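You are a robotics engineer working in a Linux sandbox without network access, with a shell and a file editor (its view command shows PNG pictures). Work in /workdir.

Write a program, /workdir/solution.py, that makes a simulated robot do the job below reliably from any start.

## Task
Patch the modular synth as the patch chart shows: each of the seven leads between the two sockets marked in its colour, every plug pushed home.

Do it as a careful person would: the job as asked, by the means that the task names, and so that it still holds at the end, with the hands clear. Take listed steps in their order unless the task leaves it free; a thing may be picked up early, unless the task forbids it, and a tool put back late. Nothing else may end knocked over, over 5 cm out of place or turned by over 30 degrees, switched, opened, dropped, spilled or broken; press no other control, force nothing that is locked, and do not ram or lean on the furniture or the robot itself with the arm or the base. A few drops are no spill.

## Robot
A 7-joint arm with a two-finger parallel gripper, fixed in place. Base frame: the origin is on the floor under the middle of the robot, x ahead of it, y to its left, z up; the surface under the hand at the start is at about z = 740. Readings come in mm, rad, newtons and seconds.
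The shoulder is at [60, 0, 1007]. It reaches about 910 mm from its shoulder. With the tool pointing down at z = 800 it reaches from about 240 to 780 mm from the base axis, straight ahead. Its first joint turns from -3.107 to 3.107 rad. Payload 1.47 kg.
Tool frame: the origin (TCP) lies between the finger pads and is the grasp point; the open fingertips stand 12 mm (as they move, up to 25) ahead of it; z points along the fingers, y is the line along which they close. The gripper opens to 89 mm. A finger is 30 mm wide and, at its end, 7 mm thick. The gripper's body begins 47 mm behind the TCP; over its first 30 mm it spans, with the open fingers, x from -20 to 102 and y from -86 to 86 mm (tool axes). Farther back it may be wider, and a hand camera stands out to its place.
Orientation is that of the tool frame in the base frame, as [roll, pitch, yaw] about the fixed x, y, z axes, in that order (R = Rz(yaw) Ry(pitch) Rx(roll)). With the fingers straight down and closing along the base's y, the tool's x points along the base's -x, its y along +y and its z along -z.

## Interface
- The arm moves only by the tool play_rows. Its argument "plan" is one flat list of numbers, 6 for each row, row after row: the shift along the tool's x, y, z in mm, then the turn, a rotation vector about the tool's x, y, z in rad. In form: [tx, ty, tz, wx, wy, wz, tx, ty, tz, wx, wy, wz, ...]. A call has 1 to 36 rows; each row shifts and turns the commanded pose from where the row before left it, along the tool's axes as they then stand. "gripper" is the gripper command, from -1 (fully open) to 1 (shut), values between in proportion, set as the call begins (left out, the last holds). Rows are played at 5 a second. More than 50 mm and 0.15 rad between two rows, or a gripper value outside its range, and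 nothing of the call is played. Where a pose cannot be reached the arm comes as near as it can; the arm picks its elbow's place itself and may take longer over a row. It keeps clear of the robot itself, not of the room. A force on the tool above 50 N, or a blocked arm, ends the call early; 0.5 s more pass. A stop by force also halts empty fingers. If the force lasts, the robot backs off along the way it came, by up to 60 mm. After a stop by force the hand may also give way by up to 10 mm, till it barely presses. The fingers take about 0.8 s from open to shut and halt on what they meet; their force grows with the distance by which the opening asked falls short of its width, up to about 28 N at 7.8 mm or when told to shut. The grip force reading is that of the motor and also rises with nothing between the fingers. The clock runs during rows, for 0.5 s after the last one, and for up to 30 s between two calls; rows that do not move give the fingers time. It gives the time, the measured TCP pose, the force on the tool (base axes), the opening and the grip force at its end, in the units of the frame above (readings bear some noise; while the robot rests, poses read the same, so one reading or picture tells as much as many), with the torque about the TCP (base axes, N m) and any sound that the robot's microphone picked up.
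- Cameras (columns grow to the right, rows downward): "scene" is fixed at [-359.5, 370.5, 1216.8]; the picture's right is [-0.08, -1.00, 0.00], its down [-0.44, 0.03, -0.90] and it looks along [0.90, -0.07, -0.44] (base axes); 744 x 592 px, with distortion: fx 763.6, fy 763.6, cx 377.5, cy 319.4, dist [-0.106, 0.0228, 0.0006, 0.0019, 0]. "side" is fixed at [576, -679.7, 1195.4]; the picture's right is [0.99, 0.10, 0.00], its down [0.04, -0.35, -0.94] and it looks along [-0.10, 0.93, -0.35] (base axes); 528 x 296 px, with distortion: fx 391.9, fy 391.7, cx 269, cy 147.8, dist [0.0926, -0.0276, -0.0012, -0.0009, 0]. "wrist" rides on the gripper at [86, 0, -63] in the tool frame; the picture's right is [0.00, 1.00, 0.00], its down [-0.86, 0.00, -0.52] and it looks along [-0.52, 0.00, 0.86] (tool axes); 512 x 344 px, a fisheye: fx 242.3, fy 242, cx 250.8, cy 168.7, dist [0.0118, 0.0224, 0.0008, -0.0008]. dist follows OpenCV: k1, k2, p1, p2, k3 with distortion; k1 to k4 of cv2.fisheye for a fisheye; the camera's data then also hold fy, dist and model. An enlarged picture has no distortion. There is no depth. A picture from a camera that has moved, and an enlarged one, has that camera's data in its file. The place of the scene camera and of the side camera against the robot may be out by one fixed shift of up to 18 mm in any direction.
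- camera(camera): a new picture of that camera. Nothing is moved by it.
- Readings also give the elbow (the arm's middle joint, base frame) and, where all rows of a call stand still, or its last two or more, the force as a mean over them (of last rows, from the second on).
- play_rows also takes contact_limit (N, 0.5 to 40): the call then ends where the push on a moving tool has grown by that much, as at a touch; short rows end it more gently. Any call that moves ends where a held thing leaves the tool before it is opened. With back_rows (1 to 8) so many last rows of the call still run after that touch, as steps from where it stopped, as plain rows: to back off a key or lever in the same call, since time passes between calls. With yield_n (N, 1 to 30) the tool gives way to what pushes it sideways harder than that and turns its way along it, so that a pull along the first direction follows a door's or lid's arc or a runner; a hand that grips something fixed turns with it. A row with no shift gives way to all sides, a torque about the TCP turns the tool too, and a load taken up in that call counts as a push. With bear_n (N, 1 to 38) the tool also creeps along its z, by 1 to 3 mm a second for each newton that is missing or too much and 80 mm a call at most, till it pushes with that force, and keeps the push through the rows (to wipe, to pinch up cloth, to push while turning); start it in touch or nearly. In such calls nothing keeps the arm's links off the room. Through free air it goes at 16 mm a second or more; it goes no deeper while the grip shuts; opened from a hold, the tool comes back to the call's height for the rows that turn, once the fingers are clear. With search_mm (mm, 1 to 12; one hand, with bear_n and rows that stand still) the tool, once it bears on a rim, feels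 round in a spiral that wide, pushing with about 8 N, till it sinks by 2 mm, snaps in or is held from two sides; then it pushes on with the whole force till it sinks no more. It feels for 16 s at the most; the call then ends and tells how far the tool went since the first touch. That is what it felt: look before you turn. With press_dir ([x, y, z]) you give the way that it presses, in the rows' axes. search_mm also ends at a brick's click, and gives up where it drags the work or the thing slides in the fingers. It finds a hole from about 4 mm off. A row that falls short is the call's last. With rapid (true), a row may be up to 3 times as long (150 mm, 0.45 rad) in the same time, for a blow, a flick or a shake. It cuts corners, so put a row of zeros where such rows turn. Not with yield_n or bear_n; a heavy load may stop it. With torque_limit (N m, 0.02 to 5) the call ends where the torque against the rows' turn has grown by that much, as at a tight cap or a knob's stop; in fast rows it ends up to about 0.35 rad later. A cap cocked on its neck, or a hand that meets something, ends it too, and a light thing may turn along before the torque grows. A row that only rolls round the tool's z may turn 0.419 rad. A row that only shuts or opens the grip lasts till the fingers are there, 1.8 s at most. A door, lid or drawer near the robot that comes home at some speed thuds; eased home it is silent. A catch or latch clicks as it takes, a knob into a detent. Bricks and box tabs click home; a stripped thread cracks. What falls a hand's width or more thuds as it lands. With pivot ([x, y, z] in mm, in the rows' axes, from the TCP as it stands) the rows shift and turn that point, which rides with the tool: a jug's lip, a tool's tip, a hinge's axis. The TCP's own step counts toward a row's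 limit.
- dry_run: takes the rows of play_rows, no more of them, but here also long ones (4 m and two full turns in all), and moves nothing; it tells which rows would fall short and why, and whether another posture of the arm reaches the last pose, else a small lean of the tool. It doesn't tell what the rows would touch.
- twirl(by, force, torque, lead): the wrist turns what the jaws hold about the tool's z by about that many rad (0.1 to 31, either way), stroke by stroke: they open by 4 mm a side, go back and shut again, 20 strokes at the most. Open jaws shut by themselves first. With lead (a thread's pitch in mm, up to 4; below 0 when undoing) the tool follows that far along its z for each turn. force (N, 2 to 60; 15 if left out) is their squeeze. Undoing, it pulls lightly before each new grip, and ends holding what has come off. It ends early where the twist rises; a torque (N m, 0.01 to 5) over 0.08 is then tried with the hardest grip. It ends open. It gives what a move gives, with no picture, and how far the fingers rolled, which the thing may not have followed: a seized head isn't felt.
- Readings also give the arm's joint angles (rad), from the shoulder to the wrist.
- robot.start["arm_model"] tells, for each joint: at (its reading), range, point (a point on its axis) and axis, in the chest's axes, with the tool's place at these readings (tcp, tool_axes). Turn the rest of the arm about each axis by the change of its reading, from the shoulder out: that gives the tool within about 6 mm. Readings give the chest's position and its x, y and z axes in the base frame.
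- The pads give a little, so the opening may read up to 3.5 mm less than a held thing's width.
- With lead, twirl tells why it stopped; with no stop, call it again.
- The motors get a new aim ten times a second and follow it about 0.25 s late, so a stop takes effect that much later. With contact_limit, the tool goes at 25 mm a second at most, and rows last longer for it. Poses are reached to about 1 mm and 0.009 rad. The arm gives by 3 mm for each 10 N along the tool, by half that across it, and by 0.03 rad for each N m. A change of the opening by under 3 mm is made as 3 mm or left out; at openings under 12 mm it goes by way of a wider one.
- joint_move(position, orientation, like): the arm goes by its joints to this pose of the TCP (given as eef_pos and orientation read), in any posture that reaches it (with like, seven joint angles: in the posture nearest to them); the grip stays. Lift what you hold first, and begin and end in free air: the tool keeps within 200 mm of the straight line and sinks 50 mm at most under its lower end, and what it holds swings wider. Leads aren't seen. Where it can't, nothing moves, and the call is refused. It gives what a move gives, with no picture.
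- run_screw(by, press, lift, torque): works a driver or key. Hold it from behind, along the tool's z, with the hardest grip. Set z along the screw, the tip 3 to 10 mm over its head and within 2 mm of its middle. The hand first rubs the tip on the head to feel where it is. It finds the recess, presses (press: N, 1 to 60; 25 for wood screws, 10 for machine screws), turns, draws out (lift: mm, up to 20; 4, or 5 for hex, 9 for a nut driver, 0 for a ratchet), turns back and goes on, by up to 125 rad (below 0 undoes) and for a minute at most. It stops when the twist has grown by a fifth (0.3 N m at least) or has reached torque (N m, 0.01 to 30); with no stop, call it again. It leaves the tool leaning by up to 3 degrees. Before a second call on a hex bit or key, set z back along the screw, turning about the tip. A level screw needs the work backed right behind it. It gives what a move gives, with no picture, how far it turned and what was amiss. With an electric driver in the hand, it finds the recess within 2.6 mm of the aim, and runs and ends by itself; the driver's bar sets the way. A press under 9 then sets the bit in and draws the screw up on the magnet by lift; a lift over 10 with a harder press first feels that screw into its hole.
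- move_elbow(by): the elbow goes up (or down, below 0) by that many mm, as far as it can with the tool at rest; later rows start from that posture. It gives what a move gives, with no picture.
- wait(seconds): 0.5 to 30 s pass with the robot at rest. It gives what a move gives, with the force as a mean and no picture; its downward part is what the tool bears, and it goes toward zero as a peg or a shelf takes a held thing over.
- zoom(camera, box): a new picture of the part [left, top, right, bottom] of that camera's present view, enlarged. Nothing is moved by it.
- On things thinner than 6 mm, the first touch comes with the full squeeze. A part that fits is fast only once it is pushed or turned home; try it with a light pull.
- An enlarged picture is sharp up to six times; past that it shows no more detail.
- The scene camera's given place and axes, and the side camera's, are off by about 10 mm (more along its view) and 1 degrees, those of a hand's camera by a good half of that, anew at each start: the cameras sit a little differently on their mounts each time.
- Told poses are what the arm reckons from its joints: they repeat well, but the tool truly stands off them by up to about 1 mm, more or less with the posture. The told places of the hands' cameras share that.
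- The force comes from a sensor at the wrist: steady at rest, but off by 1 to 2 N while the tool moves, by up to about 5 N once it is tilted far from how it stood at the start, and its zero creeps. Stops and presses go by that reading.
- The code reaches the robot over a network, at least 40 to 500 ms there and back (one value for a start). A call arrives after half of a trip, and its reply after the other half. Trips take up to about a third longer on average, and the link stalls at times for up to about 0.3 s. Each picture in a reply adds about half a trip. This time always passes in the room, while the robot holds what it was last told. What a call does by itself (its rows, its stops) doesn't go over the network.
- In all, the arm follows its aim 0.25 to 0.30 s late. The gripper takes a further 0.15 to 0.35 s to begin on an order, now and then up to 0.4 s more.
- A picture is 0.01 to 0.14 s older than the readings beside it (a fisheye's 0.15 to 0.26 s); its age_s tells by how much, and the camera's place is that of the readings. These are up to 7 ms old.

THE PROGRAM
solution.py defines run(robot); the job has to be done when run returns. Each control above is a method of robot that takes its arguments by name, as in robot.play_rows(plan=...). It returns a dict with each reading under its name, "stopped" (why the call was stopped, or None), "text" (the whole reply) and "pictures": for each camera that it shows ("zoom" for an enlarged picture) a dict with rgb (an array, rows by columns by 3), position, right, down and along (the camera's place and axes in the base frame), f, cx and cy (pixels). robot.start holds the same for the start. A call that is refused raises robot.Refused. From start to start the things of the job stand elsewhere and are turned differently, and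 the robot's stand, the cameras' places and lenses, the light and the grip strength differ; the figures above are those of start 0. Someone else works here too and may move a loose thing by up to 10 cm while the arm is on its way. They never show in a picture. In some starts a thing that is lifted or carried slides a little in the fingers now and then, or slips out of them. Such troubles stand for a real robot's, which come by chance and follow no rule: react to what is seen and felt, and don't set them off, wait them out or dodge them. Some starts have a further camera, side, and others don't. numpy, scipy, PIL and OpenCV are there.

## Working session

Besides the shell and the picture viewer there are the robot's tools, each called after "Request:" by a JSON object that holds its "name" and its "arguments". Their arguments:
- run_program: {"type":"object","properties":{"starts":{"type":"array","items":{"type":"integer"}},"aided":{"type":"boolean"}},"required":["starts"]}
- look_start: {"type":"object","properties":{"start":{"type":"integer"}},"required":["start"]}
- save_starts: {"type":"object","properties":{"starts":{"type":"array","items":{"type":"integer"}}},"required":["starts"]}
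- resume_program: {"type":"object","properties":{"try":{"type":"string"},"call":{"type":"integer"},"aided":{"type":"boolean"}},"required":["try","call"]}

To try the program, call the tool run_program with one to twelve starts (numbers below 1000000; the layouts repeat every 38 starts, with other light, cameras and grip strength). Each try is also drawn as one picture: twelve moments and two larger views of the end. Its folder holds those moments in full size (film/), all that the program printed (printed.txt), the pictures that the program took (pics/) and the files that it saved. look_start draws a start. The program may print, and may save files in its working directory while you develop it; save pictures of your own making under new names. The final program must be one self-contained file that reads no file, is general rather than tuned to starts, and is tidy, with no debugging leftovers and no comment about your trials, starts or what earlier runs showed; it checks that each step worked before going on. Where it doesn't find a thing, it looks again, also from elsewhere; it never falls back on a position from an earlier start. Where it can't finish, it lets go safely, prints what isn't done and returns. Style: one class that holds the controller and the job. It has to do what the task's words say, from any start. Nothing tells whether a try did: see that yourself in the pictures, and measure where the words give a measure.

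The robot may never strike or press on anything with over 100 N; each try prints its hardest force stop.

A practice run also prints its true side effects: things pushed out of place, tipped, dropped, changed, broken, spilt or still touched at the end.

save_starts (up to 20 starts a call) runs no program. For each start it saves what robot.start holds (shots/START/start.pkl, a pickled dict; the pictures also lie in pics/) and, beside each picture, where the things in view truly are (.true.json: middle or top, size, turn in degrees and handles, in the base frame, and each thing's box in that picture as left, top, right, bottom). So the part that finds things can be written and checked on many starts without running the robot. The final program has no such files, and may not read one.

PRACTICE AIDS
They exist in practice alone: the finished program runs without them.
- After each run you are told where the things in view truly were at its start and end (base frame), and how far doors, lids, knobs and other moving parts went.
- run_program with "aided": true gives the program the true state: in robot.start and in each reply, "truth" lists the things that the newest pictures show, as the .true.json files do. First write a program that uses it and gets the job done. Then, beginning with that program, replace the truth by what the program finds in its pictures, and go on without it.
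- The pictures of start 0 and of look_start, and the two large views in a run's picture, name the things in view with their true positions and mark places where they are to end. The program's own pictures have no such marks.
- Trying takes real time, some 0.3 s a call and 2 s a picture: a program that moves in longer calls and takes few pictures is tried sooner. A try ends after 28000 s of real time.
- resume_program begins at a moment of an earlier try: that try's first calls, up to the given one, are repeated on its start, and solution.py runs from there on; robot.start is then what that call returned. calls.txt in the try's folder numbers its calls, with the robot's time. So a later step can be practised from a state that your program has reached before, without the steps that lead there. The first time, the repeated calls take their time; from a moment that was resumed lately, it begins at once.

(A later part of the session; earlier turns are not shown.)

View /workdir/dev/out/m.png

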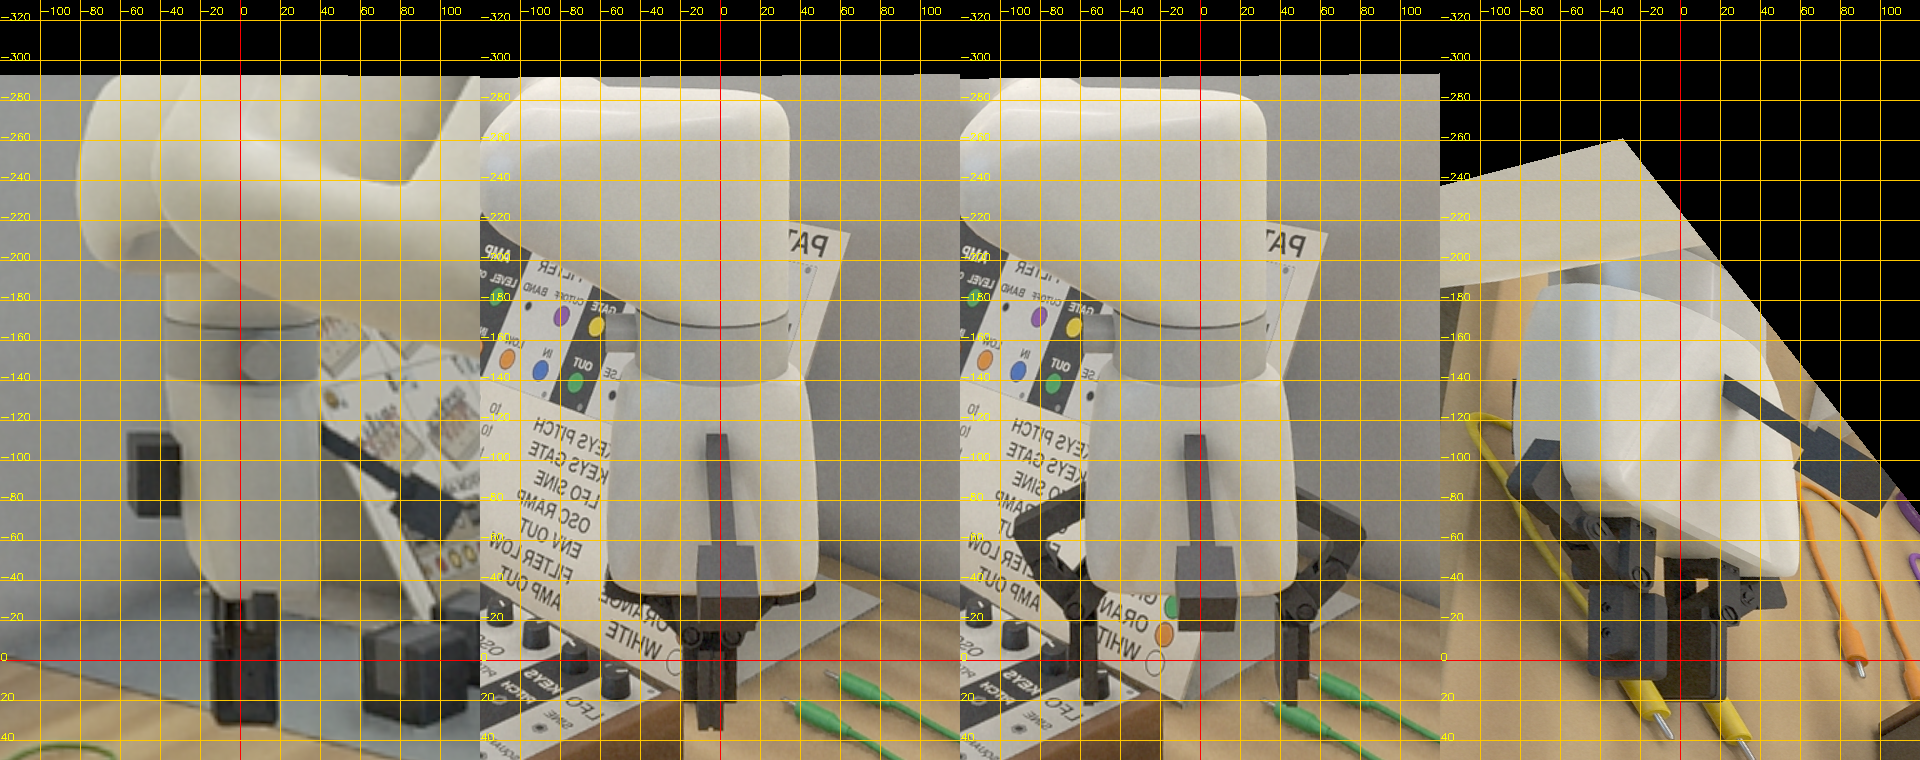

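```bash
cd /workdir; ls -la . src dev runs shots | head -150; wc -l src/*.py dev/*.py
```

```text
.:
total 36
drwxr-xr-x  8 agent agent 4096 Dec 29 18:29 .
drwxr-xr-x 22 root  root  4096 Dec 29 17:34 ..
drwxr-xr-x  3 agent agent 4096 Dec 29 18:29 dev
drwxr-xr-x  2 agent agent 4096 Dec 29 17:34 pics
drwxr-xr-x 11 agent agent 4096 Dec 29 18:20 runs
drwxr-xr-x 30 agent agent 4096 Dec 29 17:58 shots
-rw-r--r--  1 agent agent 3761 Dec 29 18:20 solution.py
drwxr-xr-x  2 agent agent 4096 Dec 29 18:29 src
drwxr-xr-x  3 agent agent 4096 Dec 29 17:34 start0

dev:
total 72
drwxr-xr-x 3 agent agent  4096 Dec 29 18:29 .
drwxr-xr-x 8 agent agent  4096 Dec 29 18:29 ..
-rw-r--r-- 1 agent agent 10833 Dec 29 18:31 _sol.py
-rw-r--r-- 1 agent agent  4658 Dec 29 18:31 coarse.pkl
-rw-r--r-- 1 agent agent    76 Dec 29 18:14 col.py
-rw-r--r-- 1 agent agent  1357 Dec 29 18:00 e1.py
-rw-r--r-- 1 agent agent  1408 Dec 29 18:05 e2.py
-rw-r--r-- 1 agent agent   627 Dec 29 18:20 e3.py
-rw-r--r-- 1 agent agent   746 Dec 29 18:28 geo.py
-rw-r--r-- 1 agent agent  1378 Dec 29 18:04 kin.py
-rw-r--r-- 1 agent agent  3134 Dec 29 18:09 lib0.py
-rw-r--r-- 1 agent agent   367 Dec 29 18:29 load.py
-rw-r--r-- 1 agent agent   705 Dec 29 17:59 montage.py
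drwxr-xr-x 2 agent agent  4096 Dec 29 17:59 out
-rw-r--r-- 1 agent agent  1182 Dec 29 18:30 t_coarse.py

runs:
total 44
drwxr-xr-x 11 agent agent 4096 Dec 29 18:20 .
drwxr-xr-x  8 agent agent 4096 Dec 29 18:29 ..
drwxr-xr-x  4 agent agent 4096 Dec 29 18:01 003_start0
drwxr-xr-x  4 agent agent 4096 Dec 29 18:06 004_start0
drwxr-xr-x  4 agent agent 4096 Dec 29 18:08 005_start0
drwxr-xr-x  4 agent agent 4096 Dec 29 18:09 006_start0
drwxr-xr-x  4 agent agent 4096 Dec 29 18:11 007_start0
drwxr-xr-x  4 agent agent 4096 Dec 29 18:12 008_start0
drwxr-xr-x  4 agent agent 4096 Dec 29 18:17 009_start0
drwxr-xr-x  4 agent agent 4096 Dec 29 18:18 010_start0
drwxr-xr-x  4 agent agent 4096 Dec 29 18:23 011_start0

shots:
total 120
drwxr-xr-x 30 agent agent 4096 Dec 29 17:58 .
drwxr-xr-x  8 agent agent 4096 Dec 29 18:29 ..
drwxr-xr-x  3 agent agent 4096 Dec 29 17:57 0
drwxr-xr-x  3 agent agent 4096 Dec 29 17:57 1
drwxr-xr-x  3 agent agent 4096 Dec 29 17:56 10
drwxr-xr-x  3 agent agent 4096 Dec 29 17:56 11
drwxr-xr-x  3 agent agent 4096 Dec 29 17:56 12
drwxr-xr-x  3 agent agent 4096 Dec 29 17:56 13
drwxr-xr-x  3 agent agent 4096 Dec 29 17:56 14
drwxr-xr-x  3 agent agent 4096 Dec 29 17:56 15
drwxr-xr-x  3 agent agent 4096 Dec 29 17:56 16
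drwxr-xr-x  3 agent agent 4096 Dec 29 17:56 17
drwxr-xr-x  3 agent agent 4096 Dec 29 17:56 18
drwxr-xr-x  3 agent agent 4096 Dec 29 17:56 19
drwxr-xr-x  3 agent agent 4096 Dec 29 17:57 2
drwxr-xr-x  3 agent agent 4096 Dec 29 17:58 20
drwxr-xr-x  3 agent agent 4096 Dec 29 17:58 21
drwxr-xr-x  3 agent agent 4096 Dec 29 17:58 22
drwxr-xr-x  3 agent agent 4096 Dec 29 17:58 23
drwxr-xr-x  3 agent agent 4096 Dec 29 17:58 24
drwxr-xr-x  3 agent agent 4096 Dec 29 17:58 25
drwxr-xr-x  3 agent agent 4096 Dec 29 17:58 26
drwxr-xr-x  3 agent agent 4096 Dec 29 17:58 27
drwxr-xr-x  3 agent agent 4096 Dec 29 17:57 3
drwxr-xr-x  3 agent agent 4096 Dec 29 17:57 4
drwxr-xr-x  3 agent agent 4096 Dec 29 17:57 5
drwxr-xr-x  3 agent agent 4096 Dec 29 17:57 6
drwxr-xr-x  3 agent agent 4096 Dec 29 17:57 7
drwxr-xr-x  3 agent agent 4096 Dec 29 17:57 8
drwxr-xr-x  3 agent agent 4096 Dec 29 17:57 9

src:
total 24
drwxr-xr-x 2 agent agent 4096 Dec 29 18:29 .
drwxr-xr-x 8 agent agent 4096 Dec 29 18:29 ..
-rw-r--r-- 1 agent agent  865 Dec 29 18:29 00_head.py
-rw-r--r-- 1 agent agent 3733 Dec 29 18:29 10_geom.py
-rw-r--r-- 1 agent agent 6235 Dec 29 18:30 20_synth.py
   25 src/00_head.py
  110 src/10_geom.py
  126 src/20_synth.py
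  261 dev/_sol.py
    2 dev/col.py
   24 dev/e1.py
   36 dev/e2.py
   10 dev/e3.py
   16 dev/geo.py
   28 dev/kin.py
   54 dev/lib0.py
    8 dev/load.py
   15 dev/montage.py
   16 dev/t_coarse.py
  731 total
```

```bash
cd /workdir; cat src/00_head.py src/10_geom.py src/20_synth.py
```

```text
"""Patch a modular synth as its patch chart shows.

A lying plug is taken by a corner of the finger pads with the hand leaning back over its cord,
so that it stands upright once the hand has swung a quarter turn.  It is set into its socket,
gripped anew and pushed until it snaps.  Lengths are in mm, angles in rad, forces in N.
"""
from dataclasses import dataclass, replace

import cv2
import numpy as np
from scipy import ndimage, optimize
from scipy.spatial.transform import Rotation

UP = np.array([0.0, 0.0, 1.0])
TABLE = 740.0

# The synth, in its own frame: u along the rows, v toward the knobs, origin amid the sockets.
PANEL_HEIGHT = 52.0
PITCH = 35.0
ROW_V = (-19.5, 19.5)
LIGHT_COLUMNS = (0, 2, 3, 5, 6, 9)
PANEL_V = (-36.8, 91.7)
CASE_U, CASE_V = 188.0, (-43.0, 98.0)
KNOB_V = 72.5
SOCKETS = [(row, column) for row in range(2) for column in range(10)]


# ---------------------------------------------------------------- geometry

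def unit(v):
    v = np.asarray(v, float)
    return v / np.maximum(np.linalg.norm(v, axis=-1, keepdims=True), 1e-12)


def turn(vector):
    """Rotation matrix of a rotation vector."""
    return cv2.Rodrigues(np.asarray(vector, float))[0]


def turn_between(a, b):
    """Rotation vector, in base axes, that takes orientation a to b."""
    return Rotation.from_matrix(b @ a.T).as_rotvec()


def axes(z, x):
    """Orientation with this z axis and its x axis nearest to x."""
    z = unit(z)
    x = unit(x - z * np.dot(x, z))
    return np.column_stack([x, np.cross(z, x), z])


def heading(angle):
    return np.array([np.cos(angle), np.sin(angle), 0.0])


@dataclass
class Frame:
    """A place and orientation in the base frame."""
    p: np.ndarray
    R: np.ndarray

    def out(self, local):
        return self.p + np.asarray(local, float) @ self.R.T

    def into(self, points):
        return (np.asarray(points, float) - self.p) @ self.R

    def shifted(self, by):
        return Frame(self.p + by, self.R)


def upright(x, y, z, yaw):
    return Frame(np.array([x, y, z], float), axes(UP, heading(yaw)))


def socket_place(socket):
    row, column = socket
    return np.array([(column - 4.5) * PITCH, ROW_V[row], 0.0])


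@dataclass
class View:
    """A picture with its camera; the frame's axes are right, down and along."""
    rgb: np.ndarray
    frame: Frame
    focal: np.ndarray
    centre: np.ndarray
    dist: np.ndarray = None
    fisheye: bool = False

    @classmethod
    def of(cls, picture):
        R = axes(picture["along"], np.asarray(picture["right"], float))
        return cls(np.asarray(picture["rgb"]), Frame(np.array(picture["position"], float), R),
                   np.array([picture["f"], picture.get("fy", picture["f"])]),
                   np.array([picture["cx"], picture["cy"]]), picture.get("dist"),
                   picture.get("model") == "fisheye")

    def project(self, points):
        """Pixels of points; those behind the camera land far outside the picture."""
        q = self.frame.into(points)
        ahead = q[..., 2:] > 1.0
        xy = q[..., :2] / np.where(ahead, q[..., 2:], 1.0)
        if self.dist is not None:
            k = self.dist
            r = np.maximum(np.linalg.norm(xy, axis=-1, keepdims=True), 1e-9)
            if self.fisheye:
                t = np.arctan(r)
                xy = xy * t * (1 + k[0] * t ** 2 + k[1] * t ** 4 + k[2] * t ** 6 + k[3] * t ** 8) / r
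            else:
                xy = xy * (1 + k[0] * r ** 2 + k[1] * r ** 4)
                ahead = ahead & (r < 1.2)
        return np.where(ahead, xy * self.focal + self.centre, -1e4)

    def rays(self, pixels):
        """Directions of the pixels of an enlarged picture."""
        xy = (np.asarray(pixels, float) - self.centre) / self.focal
        return unit(np.concatenate([xy, np.ones_like(xy[..., :1])], -1)) @ self.frame.R.T

    def holds(self, pixels, margin=0):
        height, width = self.rgb.shape[:2]
        return ((pixels >= margin) & (pixels <= np.array([width, height]) - 1 - margin)).all(-1)

    def sample(self, points, image=None):
        """The picture's (or this image's) values at a 2-D array of points, and which are in view."""
        pixels = self.project(points).astype(np.float32)
        image = self.rgb.astype(np.float32) if image is None else image
        values = cv2.remap(image, pixels[..., 0], pixels[..., 1], cv2.INTER_LINEAR,
                           borderMode=cv2.BORDER_REPLICATE)
        return values, self.holds(pixels)


def plane_grid(frame, us, vs):
    u, v = np.meshgrid(us, vs)
    return frame.out(np.stack([u, v, np.zeros_like(u)], -1))


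# ---------------------------------------------------------------- finding the synth

def shade(view):
    """+1 where the picture is light grey, -1 where it is black, 0 where it is coloured."""
    rgb = cv2.GaussianBlur(view.rgb.astype(np.float32), (0, 0), 0.8) + 4
    light = rgb.mean(-1)
    level = np.percentile(light, 90)
    pale = np.clip((rgb.min(-1) / rgb.max(-1) - 0.5) / 0.2, 0, 1)
    return (np.clip((light / level - 0.45) / 0.3, 0, 1) * pale
            - np.clip((0.5 - light / level) / 0.2, 0, 1)).astype(np.float32)


def stripes(u, v, v_range):
    """The modules' pattern of light (+1) and black (-1), 0 off the panel."""
    column = np.floor(u / PITCH + 5)
    inside = (column >= 0) & (column < 10) & (v > v_range[0]) & (v < v_range[1])
    return np.where(np.isin(column, LIGHT_COLUMNS), 0.8, -1.2) * inside


def stripe_scores(view, cell, xs, ys, yaws):
    """How well the panel's stripes fit the view, by yaw and place in the plane of the panel."""
    values, valid = view.sample(plane_grid(upright(0, 0, TABLE + PANEL_HEIGHT, 0), xs, ys), shade(view))
    seen = values * valid
    seen -= cv2.GaussianBlur(seen, (0, 0), 50 / cell)
    dx, dy = np.meshgrid(*[np.arange(-int(205 / cell), int(205 / cell) + 1) * cell] * 2)
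    scores = []
    for c, s in zip(np.cos(yaws), np.sin(yaws)):
        pattern = stripes(c * dx + s * dy, c * dy - s * dx, PANEL_V).astype(np.float32)
        scores.append(cv2.filter2D(seen, -1, pattern / np.abs(pattern).sum(), borderType=cv2.BORDER_CONSTANT))
    return np.array(scores)


def synth_candidates(views, count=3):
    """Likely frames of the synth within reach and facing the robot, best first."""
    cell, yaws = 5.0, np.radians(np.arange(-180, 180, 3))
    xs, ys = np.arange(-300, 1000, cell), np.arange(-1000, 1000, cell)
    total = 0
    for view in views:
        scores = stripe_scores(view, cell, xs, ys, yaws)
        total = total + 0.3 * scores + ndimage.maximum_filter(scores, (3, 7, 7))
    x, y = np.meshgrid(xs, ys)
    facing = np.cos(yaws)[:, None, None] * y - np.sin(yaws)[:, None, None] * x
    total[(facing < 200) | (np.hypot(x, y) > 820)] = -9
    found = []
    for _ in range(count):
        k, row, column = np.unravel_index(total.argmax(), total.shape)
        found.append(upright(xs[column], ys[row], TABLE + PANEL_HEIGHT, yaws[k]))
        total[:, np.hypot(x - xs[column], y - ys[row]) < 80] = -9
    return found


def synth_near(view, guess, reach):
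    """The frame within reach of a guess at which the stripes fit this view best, and the fit."""
    cell = 2.0
    yaws = np.arctan2(guess.R[1, 0], guess.R[0, 0]) + np.radians(np.arange(-6, 6.1, 0.75)) * reach / 30
    span = np.arange(-210 - reach, 211 + reach, cell)
    scores = stripe_scores(view, cell, guess.p[0] + span, guess.p[1] + span, yaws)
    scores[:, np.hypot(*np.meshgrid(span, span)) > reach] = -9
    k, row, column = np.unravel_index(scores.argmax(), scores.shape)
    return upright(guess.p[0] + span[column], guess.p[1] + span[row], guess.p[2], yaws[k]), scores.max()


def find_sockets(view, synth, reach, sockets=SOCKETS):
    """Pixels of the bare sockets that are seen within reach of where they are expected."""
    cell = 0.25
    span = np.arange(-reach - 6, reach + 6.01, cell)
    r = np.hypot(*np.meshgrid(*[np.arange(-22, 23) * cell] * 2))
    hole, nut, window = r < 1.6, (r > 2.4) & (r < 3.6), r < 5.4
    kernel = (nut / nut.sum() - hole / hole.sum()).astype(np.float32)
    grey = np.sqrt(view.rgb.astype(np.float32).mean(-1))
    found = {}
    for socket in sockets:
        place = Frame(synth.out(socket_place(socket)), synth.R)
        patch, valid = view.sample(plane_grid(place, span, span), grey)
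        if not valid.all():
            continue
        response = cv2.filter2D(patch, -1, kernel)[24:-24, 24:-24]
        row, column = np.unravel_index(response.argmax(), response.shape)
        if response.max() < 0.7:
            continue
        centre = np.array([span[column + 24], span[row + 24], 0.0])
        near = np.arange(-22, 23) * cell
        for _ in range(5):                          # a socket looks the same after half a turn
            patch = view.sample(plane_grid(Frame(place.out(centre), place.R), near, near), grey)[0]
            patch = cv2.GaussianBlur(patch, (0, 0), 1.2)
            dv, du = np.gradient(patch + patch[::-1, ::-1], cell)
            odd = (patch - patch[::-1, ::-1])[window]
            step = np.linalg.lstsq(np.column_stack([du[window], dv[window]]), -odd, rcond=None)[0]
            centre[:2] += np.clip(step, -0.4, 0.4)
        if odd.std() < 0.55 * patch[window].std() and np.abs(step).max() < 0.05:
            found[socket] = view.project(place.out(centre))
    return found


def mounted(view, mount):
    """The view with its camera's told place corrected by the error of its mount."""
    told = view.frame
    return replace(view, frame=Frame(told.out(mount[:3]), told.R @ turn(mount[3:])))


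def fit_synth(sightings, synth, mount, mount_spread):
    """Synth frame, camera mount error and rms misfit (mm) from (view, socket pixels) pairs."""
    start = np.r_[synth.p, np.arctan2(synth.R[1, 0], synth.R[0, 0])]
    posture_spread = np.array([0.4, 0.4, 0.4, 0.001, 0.001, 0.001])
    data = [(view, np.array([socket_place(s) for s in found]), np.array(list(found.values())))
            for view, found in sightings if found]

    def misfits(x):
        frame = upright(*(start + x[:4] * [1, 1, 1, 0.005]))
        parts = []
        for k, (view, places, pixels) in enumerate(data):
            seen = mounted(view, mount + x[4:10] * mount_spread + x[10 + 6 * k:16 + 6 * k] * posture_spread)
            points = frame.out(places)
            scale = seen.frame.into(points)[:, 2:] / seen.focal
            parts.append(((seen.project(points) - pixels) * scale).ravel())
        return np.concatenate(parts)

    def residuals(x):
        error = misfits(x) / 0.1
        return np.r_[error / (1 + (error / 3) ** 2) ** 0.25, x[:4] / 30, x[4:]]

    x = optimize.least_squares(residuals, np.zeros(10 + 6 * len(data)), max_nfev=40).x
    return (upright(*(start + x[:4] * [1, 1, 1, 0.005])), mount + x[4:10] * mount_spread,
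            1.5 * np.median(np.abs(misfits(x))))
```

```bash
cd /workdir; cat dev/load.py dev/kin.py dev/lib0.py dev/e3.py dev/t_coarse.py dev/montage.py
```

```text
import glob
def load(upto='99'):
    g={}
    src=''.join(open(f).read() for f in sorted(glob.glob('/workdir/src/*.py')) if f.split('/')[-1][:2]<=upto)
    open('/workdir/dev/_sol.py','w').write(src)
    import importlib,sys
    sys.path.insert(0,'/workdir/dev'); sys.modules.pop('_sol',None); importlib.invalidate_caches()
    return importlib.import_module('_sol')
import numpy as np, pickle
from scipy.spatial.transform import Rotation as Rot
def hat(a): return np.array([[0,-a[2],a[1]],[a[2],0,-a[0]],[-a[1],a[0],0]])
class Kin:
    def __init__(s,start):
        m=start['arm_model']; c=np.array(start['chest position'])
        s.at=np.array(m['at']); s.lim=np.array(m['range']); s.pt=np.array(m['point'])+c
        s.ax=np.array(m['axis']); s.ax/=np.linalg.norm(s.ax,axis=1)[:,None]
        s.tcp=np.array(m['tcp'])+c; s.R0=Rot.from_matrix(np.array(m['tool_axes']).T).as_matrix()
        s.K=[hat(a) for a in s.ax]; s.K2=[k@k for k in s.K]
    def fk(s,q):
        R=np.eye(3);t=np.zeros(3);P=[];A=[]
        for i in range(7):
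            P.append(R@s.pt[i]+t);A.append(R@s.ax[i]); d=q[i]-s.at[i]
            Q=np.eye(3)+np.sin(d)*s.K[i]+(1-np.cos(d))*s.K2[i]
            t=t+R@(s.pt[i]-Q@s.pt[i]);R=R@Q
        return R@s.tcp+t,R@s.R0,np.array(P),np.array(A)
    def ik(s,p,R,q,n=60,margin=0.05):
        q=np.array(q,float)
        for i in range(n):
            x,Q,P,A=s.fk(q)
            e=np.r_[(p-x)/300,Rot.from_matrix(R@Q.T).as_rotvec()]
            if np.linalg.norm(e)<1e-3: return q,True
            J=np.r_[np.cross(A,x-P).T/300,A.T]
            dq=J.T@np.linalg.solve(J@J.T+1e-3*np.eye(6),e)
            dq*=min(1,0.4/np.abs(dq).max())
            q=np.clip(q+dq,s.lim[:,0]+margin,s.lim[:,1]-margin)
        return q,False
import numpy as np, cv2, pickle, time
from scipy.spatial.transform import Rotation as Rot
np.set_printoptions(precision=2, suppress=True, linewidth=160)
def unit(v): v=np.asarray(v,float); return v/np.linalg.norm(v)
def pose_of(r): return np.array(r['eef_pos'],float), Rot.from_euler('xyz',r['orientation']).as_matrix()
def frame(z,x):
    z=unit(z); x=unit(np.asarray(x,float)-z*np.dot(x,z)); return np.c_[x,np.cross(z,x),z]
def rows_between(p0,R0,p1,R1,step=45,turn=0.14,n=None):
    w=Rot.from_matrix(R0.T@R1).as_rotvec()
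    n=n or max(1,int(np.ceil(max(np.linalg.norm(p1-p0)/step,np.linalg.norm(w)/turn))))
    out=[];R=R0
    for i in range(n):
        out.append(list(R.T@(p1-p0)/n)+list(w/n)); R=R@Rot.from_rotvec(w/n).as_matrix()
    return out
class B:
    def __init__(s,robot):
        s.r=robot; s.last=robot.start; s.p,s.R=pose_of(robot.start); s.n=0
    def play(s,rows,**k):
        r=s.r.play_rows(plan=[float(x) for q in rows for x in q],**k); s.last=r; s.p,s.R=pose_of(r); return r
    def go(s,p,R=None,step=45,turn=0.14,**k):
        R=s.R if R is None else R; p=np.array(p,float)
        rows=rows_between(s.p,s.R,p,R,step,turn)
        while rows:
            r=s.play(rows[:36],**k); rows=rows[36:]
            if r['stopped']: break
        print('go',p,'err',s.p-p,Rot.from_matrix(s.R@R.T).as_rotvec()*1000,'F',r['wrist_force'],'w',r['gripper_width'],r['grasp_force'],'t',r['t'],r['stopped'])
        return r
    def grip(s,g,n=4):
        r=s.play([[0]*6]*n,gripper=g); print('grip',g,r['gripper_width'],r['grasp_force'],r['wrist_force'],r['t']); return r
    def save(s,r,name):
        pickle.dump(dict(r,pose=(s.p,s.R)),open(name+'.pkl','wb')); return r
    def cam(s,c,name): return s.save(s.r.camera(camera=c),name)
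    def zoom(s,c,box,name): return s.save(s.r.zoom(camera=c,box=[int(b) for b in box]),name)
def boxat(pic,X,half):
    d=np.array(X)-pic['position']; z=d@pic['along']; x,y=d@pic['right']/z,d@pic['down']/z
    if pic.get('model')=='fisheye':
        r=np.hypot(x,y); k=np.arctan(r)/max(r,1e-9)
    else:
        k=1+pic['dist'][0]*(x*x+y*y)
    u,v=pic['cx']+pic['f']*x*k,pic['cy']+pic['f']*y*k; h=half*pic['f']/z
    H,W=pic['rgb'].shape[:2]; hv=h*(H/W if pic.get('model')!='fisheye' else 1)
    return [max(0,u-h),max(0,v-hv),min(W,u+h),min(H,v+hv)]
def J(r): print('   q',r['joint angles'],r['elbow'],r.get('ft_torque'),[l for l in r['text'].split('\n') if not l.startswith(('t:','eef','orie','wrist_f','ft_','gripper_w','grasp_f','joint','elbow','chest','truth'))])
UP=np.array([0,0,1.])
def rot(ax,a): return Rot.from_rotvec(unit(ax)*a).as_matrix()
def rel(b,d,n=1,still=0,**k):
    p=b.p.copy(); d=np.array(d,float)
    r=b.play([list(b.R.T@d/n)+[0,0,0]]*n+[[0]*6]*still,**k)
    print('rel',d,'->',b.p-p,b.p,'F',r['wrist_force'],r['ft_torque'],'w',r['gripper_width'],r['t'],[l for l in r['text'].split('\n') if not l.startswith(('t:','eef','orie','wrist_f','ft_','gripper_w','grasp_f','joint','elbow','chest','truth','mean'))])
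    return r
def T(b,name):
    r=b.r.camera(camera='side')
    for t in r.get('truth',[]):
        if t['name']==name+' patch plug': print('   T',t)
def run(robot):
    b=B(robot); P=pickle.load(open('/workdir/shots/0/start.pkl','rb'))['pictures']
    u=np.array([0.7545,-0.6564,0]); v=np.array([0.6564,0.7545,0]); s=np.array([501.28,249.76,789.5])
    p0=np.array([488.1,236.7,841.]); R=b.R.copy()
    for off in (-v*1.3,u*1.3,-v*3,v*3,u*2.5):
        b.go(p0+off,R); b.go(p0+off,R)
        t=time.time()
        rel(b,[0,0,0],0,4,bear_n=9,search_mm=4,press_dir=list(b.R.T@-UP)); print(time.time()-t)
        r=robot.zoom(camera='wrist',box=[210,140,290,220]); print([ (t['centre'],t['tilt']) for t in r['truth'] if t['name']=='yellow patch plug'])
        b.go(b.p+UP*15,R)
import sys,pickle,json,time; sys.path.insert(0,'dev'); sys.dont_write_bytecode=True
from load import load; S=load(); import numpy as np, cv2
np.set_printoptions(precision=0, suppress=True, linewidth=200)
out={}; ims=[]
for s in range(28):
    d=pickle.load(open(f'shots/{s}/start.pkl','rb')); V={k:S.View.of(p) for k,p in d['pictures'].items()}
    t=time.time(); c=S.synth_candidates([V['scene'],V['wrist']]); t=time.time()-t
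    f=c[0]; out[s]=(f.p,f.R)
    yaw=np.degrees(np.arctan2(f.R[1,1],f.R[0,1]))
    print(s,f.p,'r',round(np.hypot(*f.p[:2])),'v heading',round(yaw),'rel radial',round(yaw-np.degrees(np.arctan2(f.p[1],f.p[0]))),'base in synth',f.into([0,0,0])[:2],round(t,1))
    g=S.plane_grid(f.shifted(-S.UP*50),np.arange(-600,600,3.),np.arange(300,-350,-3.))
    im,ok=V['scene'].sample(g); im=(im*ok[...,None]).astype(np.uint8)[...,::-1].copy()
    im2,ok=V['wrist'].sample(S.plane_grid(f,np.arange(-200,200,3.),np.arange(100,-50,-3.))); im[:50,:134]=(im2*ok[...,None])[...,::-1]
    cv2.putText(im,str(s),(360,15),0,0.5,(0,255,255)); ims.append(im)
pickle.dump(out,open('dev/coarse.pkl','wb'))
from montage import montage; cv2.imwrite('dev/out/m.png',montage(ims,5))
import sys, cv2, numpy as np
def montage(ims, cols, scale=1.0):
    h=max(i.shape[0] for i in ims); w=max(i.shape[1] for i in ims)
    rows=(len(ims)+cols-1)//cols
    M=np.zeros((rows*h,cols*w,3),np.uint8)
    for k,i in enumerate(ims):
        r,c=divmod(k,cols); M[r*h:r*h+i.shape[0],c*w:c*w+i.shape[1]]=i
    if scale!=1: M=cv2.resize(M,None,fx=scale,fy=scale,interpolation=cv2.INTER_AREA if scale<1 else cv2.INTER_CUBIC)
    return M
if __name__=='__main__':
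    out,cols,scale=sys.argv[1],int(sys.argv[2]),float(sys.argv[3])
    ims=[]
    for f in sys.argv[4:]:
        i=cv2.imread(f); cv2.putText(i,f[-32:],(3,14),0,0.45,(0,255,255),1); ims.append(i)
    cv2.imwrite(out,montage(ims,cols,scale))
```

View /workdir/start0/pics/000_scene.png

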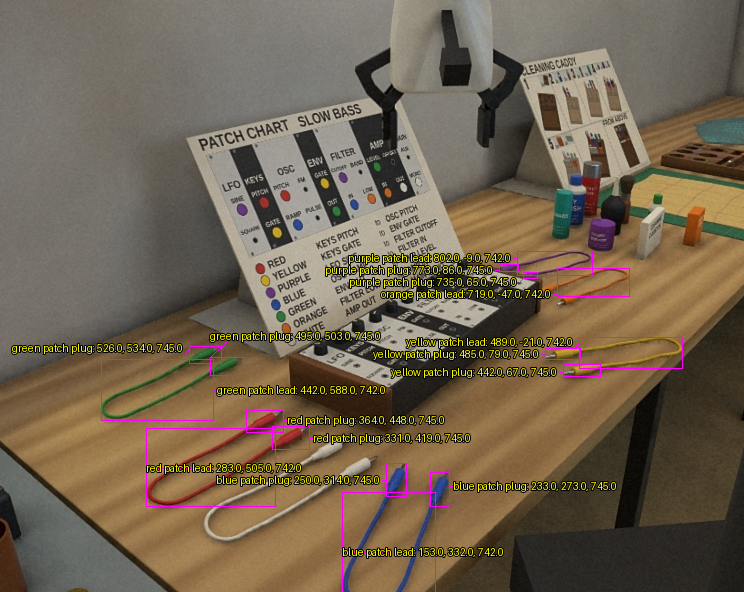

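View /workdir/dev/out/m.png

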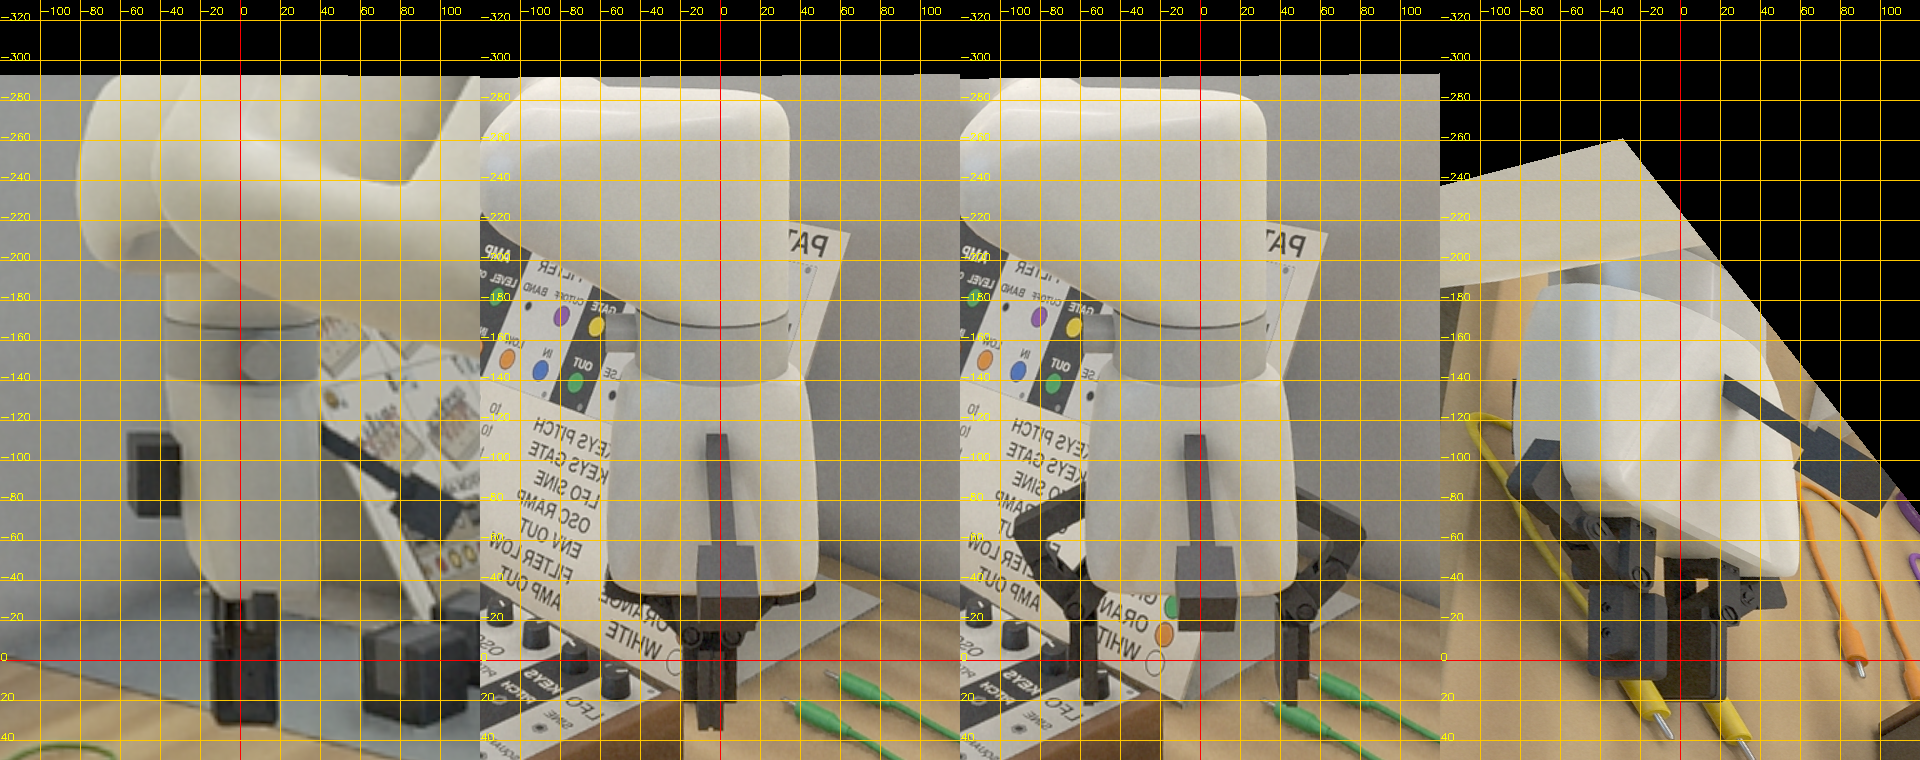

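```bash
cd /workdir; ls runs/*/ runs/003_start0/pics runs/004_start0/pics; cat dev/e1.py dev/e2.py; cat runs/004_start0/calls.txt | head -50; ls dev/out
```

```text
runs/003_start0/:
a.pkl
b.pkl
b2.pkl
b3.pkl
c.pkl
calls.txt
d.pkl
e.pkl
f.pkl
film
film.png
g.pkl
h.pkl
i.pkl
j.pkl
k.pkl
l.pkl
m.pkl
pics
printed.txt
solution.py

runs/003_start0/pics:
000_scene.json
000_scene.png
000_side.json
000_side.png
000_wrist.json
000_wrist.png
002_wrist.json
002_wrist.png
003_zoom.json
003_zoom.png
004_zoom.json
004_zoom.png
006_zoom.json
006_zoom.png
007_zoom.json
007_zoom.png
008_zoom.json
008_zoom.png
009_zoom.json
009_zoom.png
011_wrist.json
011_wrist.png
012_zoom.json
012_zoom.png
015_wrist.json
015_wrist.png
016_zoom.json
016_zoom.png
017_zoom.json
017_zoom.png
024_wrist.json
024_wrist.png
025_zoom.json
025_zoom.png
026_zoom.json
026_zoom.png

runs/004_start0/:
a.pkl
b.pkl
c.pkl
calls.txt
d.pkl
e.pkl
f.pkl
film
film.png
g.pkl
h.pkl
i.pkl
j.pkl
k.pkl
l.pkl
pics
printed.txt
solution.py

runs/004_start0/pics:
000_scene.json
000_scene.png
000_side.json
000_side.png
000_wrist.json
000_wrist.png
007_zoom.json
007_zoom.png
008_wrist.json
008_wrist.png
012_zoom.json
012_zoom.png
013_zoom.json
013_zoom.png
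017_zoom.json
017_zoom.png
018_zoom.json
018_zoom.png
020_zoom.json
020_zoom.png
021_zoom.json
021_zoom.png
025_scene.json
025_scene.png
026_zoom.json
026_zoom.png
027_zoom.json
027_zoom.png
028_zoom.json
028_zoom.png

runs/005_start0/:
calls.txt
film
film.png
j.pkl
l.pkl
pics
printed.txt
solution.py

runs/006_start0/:
calls.txt
film
film.png
j.pkl
l.pkl
pics
printed.txt
solution.py

runs/007_start0/:
calls.txt
film
film.png
j.pkl
l.pkl
pics
printed.txt
solution.py

runs/008_start0/:
calls.txt
film
film.png
j.pkl
l.pkl
pics
printed.txt
solution.py

runs/009_start0/:
calls.txt
film
film.png
j.pkl
pics
printed.txt
solution.py

runs/010_start0/:
calls.txt
film
film.png
j.pkl
pics
printed.txt
solution.py

runs/011_start0/:
calls.txt
film
film.png
pics
printed.txt
solution.py
def run(robot):
    b=B(robot)
    n=unit([0.72,0.69,0])   # toward the chart
    c=np.array([500,260,790.])
    R=frame([0,0,-1],-n)
    r=b.go(c-n*20+[0,0,200],R); print(r['text']); print(list(r), list(r['pictures']))
    r=b.cam('wrist','a'); print(r['text'])
    r=b.zoom('wrist',[128,60,384,232],'b'); print(r['text'], {k:(v if k!='rgb' else v.shape) for k,v in r['pictures']['zoom'].items()})
    r=b.zoom('wrist',[0,0,512,344],'b2'); print(r['text'], {k:(v if k!='rgb' else v.shape) for k,v in r['pictures']['zoom'].items()})
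    r=b.zoom('wrist',[200,100,300,200],'b3'); print(r['text'], {k:(v if k!='rgb' else v.shape) for k,v in r['pictures']['zoom'].items()})
    r=b.zoom('scene',[180,90,480,360],'c'); print(r['text'], {k:(v if k!='rgb' else v.shape) for k,v in r['pictures']['zoom'].items()})
    r=b.zoom('scene',[280,260,560,440],'d')
    r=b.zoom('scene',[230,390,330,470],'e')
    b.go(c-n*60+[0,0,100],R)
    b.cam('wrist','f'); b.zoom('wrist',[128,60,384,232],'g')
    b.go([350,430,850],frame([0,0,-1],[-1,0,0]))
    b.cam('wrist','h'); b.zoom('wrist',[176,100,336,210],'i')
    b.zoom('scene',[150,50,450,450],'j')
    for g in (0,0.5,0.7,1):
        b.grip(g,6)
    b.cam('wrist','k')
    b.zoom('scene',[150,50,450,450],'l')
    b.zoom('side',[150,20,330,180],'m')
    r=robot.dry_run(plan=[0,0,-100,0,0,0,-900,0,0,0,0,0]); print(r)
def run(robot):
    b=B(robot); P=robot.start['pictures']
    u=np.array([0.7545,-0.6564,0]); v=np.array([0.6564,0.7545,0]); f1=np.array([395.8,288.5,789.5])
    a=np.array([-0.309,0.951,0]); c=np.array([442,67,745.]); th=np.radians(60)
    R0=frame(-UP,a)
    J(b.go([400,0,900],R0,gripper=0.5))
    J(b.go([400,0,775],R0))
    J(b.go([400,0,755],R0,step=2,contact_limit=3))
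    J(b.go([400,0,800],R0))
    R=frame(a*np.sin(th)-UP*np.cos(th),UP)
    corner=c-6.5*a; corner[2]=740.5
    p=corner-R@[-15,0,25]
    J(b.go(p+UP*60,R))
    b.zoom('side',boxat(P['side'],p+UP*100-a*80,200),'a')
    b.cam('wrist','b')
    J(b.go(p+UP*8,R))
    J(b.go(p-UP*5,R,step=1,contact_limit=3))
    b.zoom('scene',boxat(P['scene'],p-a*70,150),'c')
    b.zoom('scene',boxat(P['scene'],c,50),'d')
    J(b.go(b.p+UP*0.8,R))
    J(b.grip(1,6))
    b.zoom('scene',boxat(P['scene'],c,50),'e')
    b.zoom('wrist',[190,140,310,260],'f')
    J(b.go(b.p+UP*80,R))
    b.zoom('scene',boxat(P['scene'],c+UP*80,50),'g')
    b.zoom('wrist',[190,140,310,260],'h')
    Ri=frame(v*np.cos(th)-UP*np.sin(th),-v)
    s=f1+3*35*u+40*v
    print('sock',s)
    pi=s+UP*(17.5+14+15)+v*4.5-Ri@[-15,0,25]
    J(b.go(pi+UP*20-v*60,Ri,step=20,turn=0.1))
    J(b.go(pi,Ri,step=20))
    b.cam('scene','i')
    b.zoom('scene',boxat(P['scene'],s+UP*30,70),'j')
    b.zoom('side',boxat(P['side'],s+UP*30,120),'k')
    b.zoom('wrist',[190,120,310,240],'l')
1 2.5 s play_rows
2 3.9 s play_rows
3 6.3 s play_rows
4 7.3 s play_rows
5 9.9 s play_rows
6 10.2 s zoom
7 10.7 s camera
8 12.0 s play_rows
9 14.8 s play_rows
10 15.1 s zoom
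11 15.6 s zoom
12 16.8 s play_rows
13 19.4 s play_rows
14 19.8 s zoom
15 20.2 s zoom
16 21.8 s play_rows
17 22.1 s zoom
18 22.5 s zoom
19 28.5 s play_rows
20 30.2 s play_rows
21 30.5 s camera
22 31.0 s zoom
23 31.5 s zoom
24 31.9 s zoom
m.png
m2.png
```

```bash
cd /workdir; python3 dev/montage.py dev/out/m.png 4 0.9 runs/003_start0/pics/002_wrist.png runs/003_start0/pics/003_zoom.png runs/003_start0/pics/004_zoom.png runs/003_start0/pics/012_zoom.png runs/003_start0/pics/016_zoom.png runs/004_start0/pics/018_zoom.png runs/004_start0/pics/021_zoom.png runs/004_start0/pics/028_zoom.png; python3 dev/montage.py dev/out/m2.png 3 0.8 runs/004_start0/pics/012_zoom.png runs/004_start0/pics/017_zoom.png runs/004_start0/pics/020_zoom.png runs/004_start0/pics/025_scene.png runs/004_start0/pics/026_zoom.png runs/003_start0/pics/007_zoom.png
```

```text
(no output)
```

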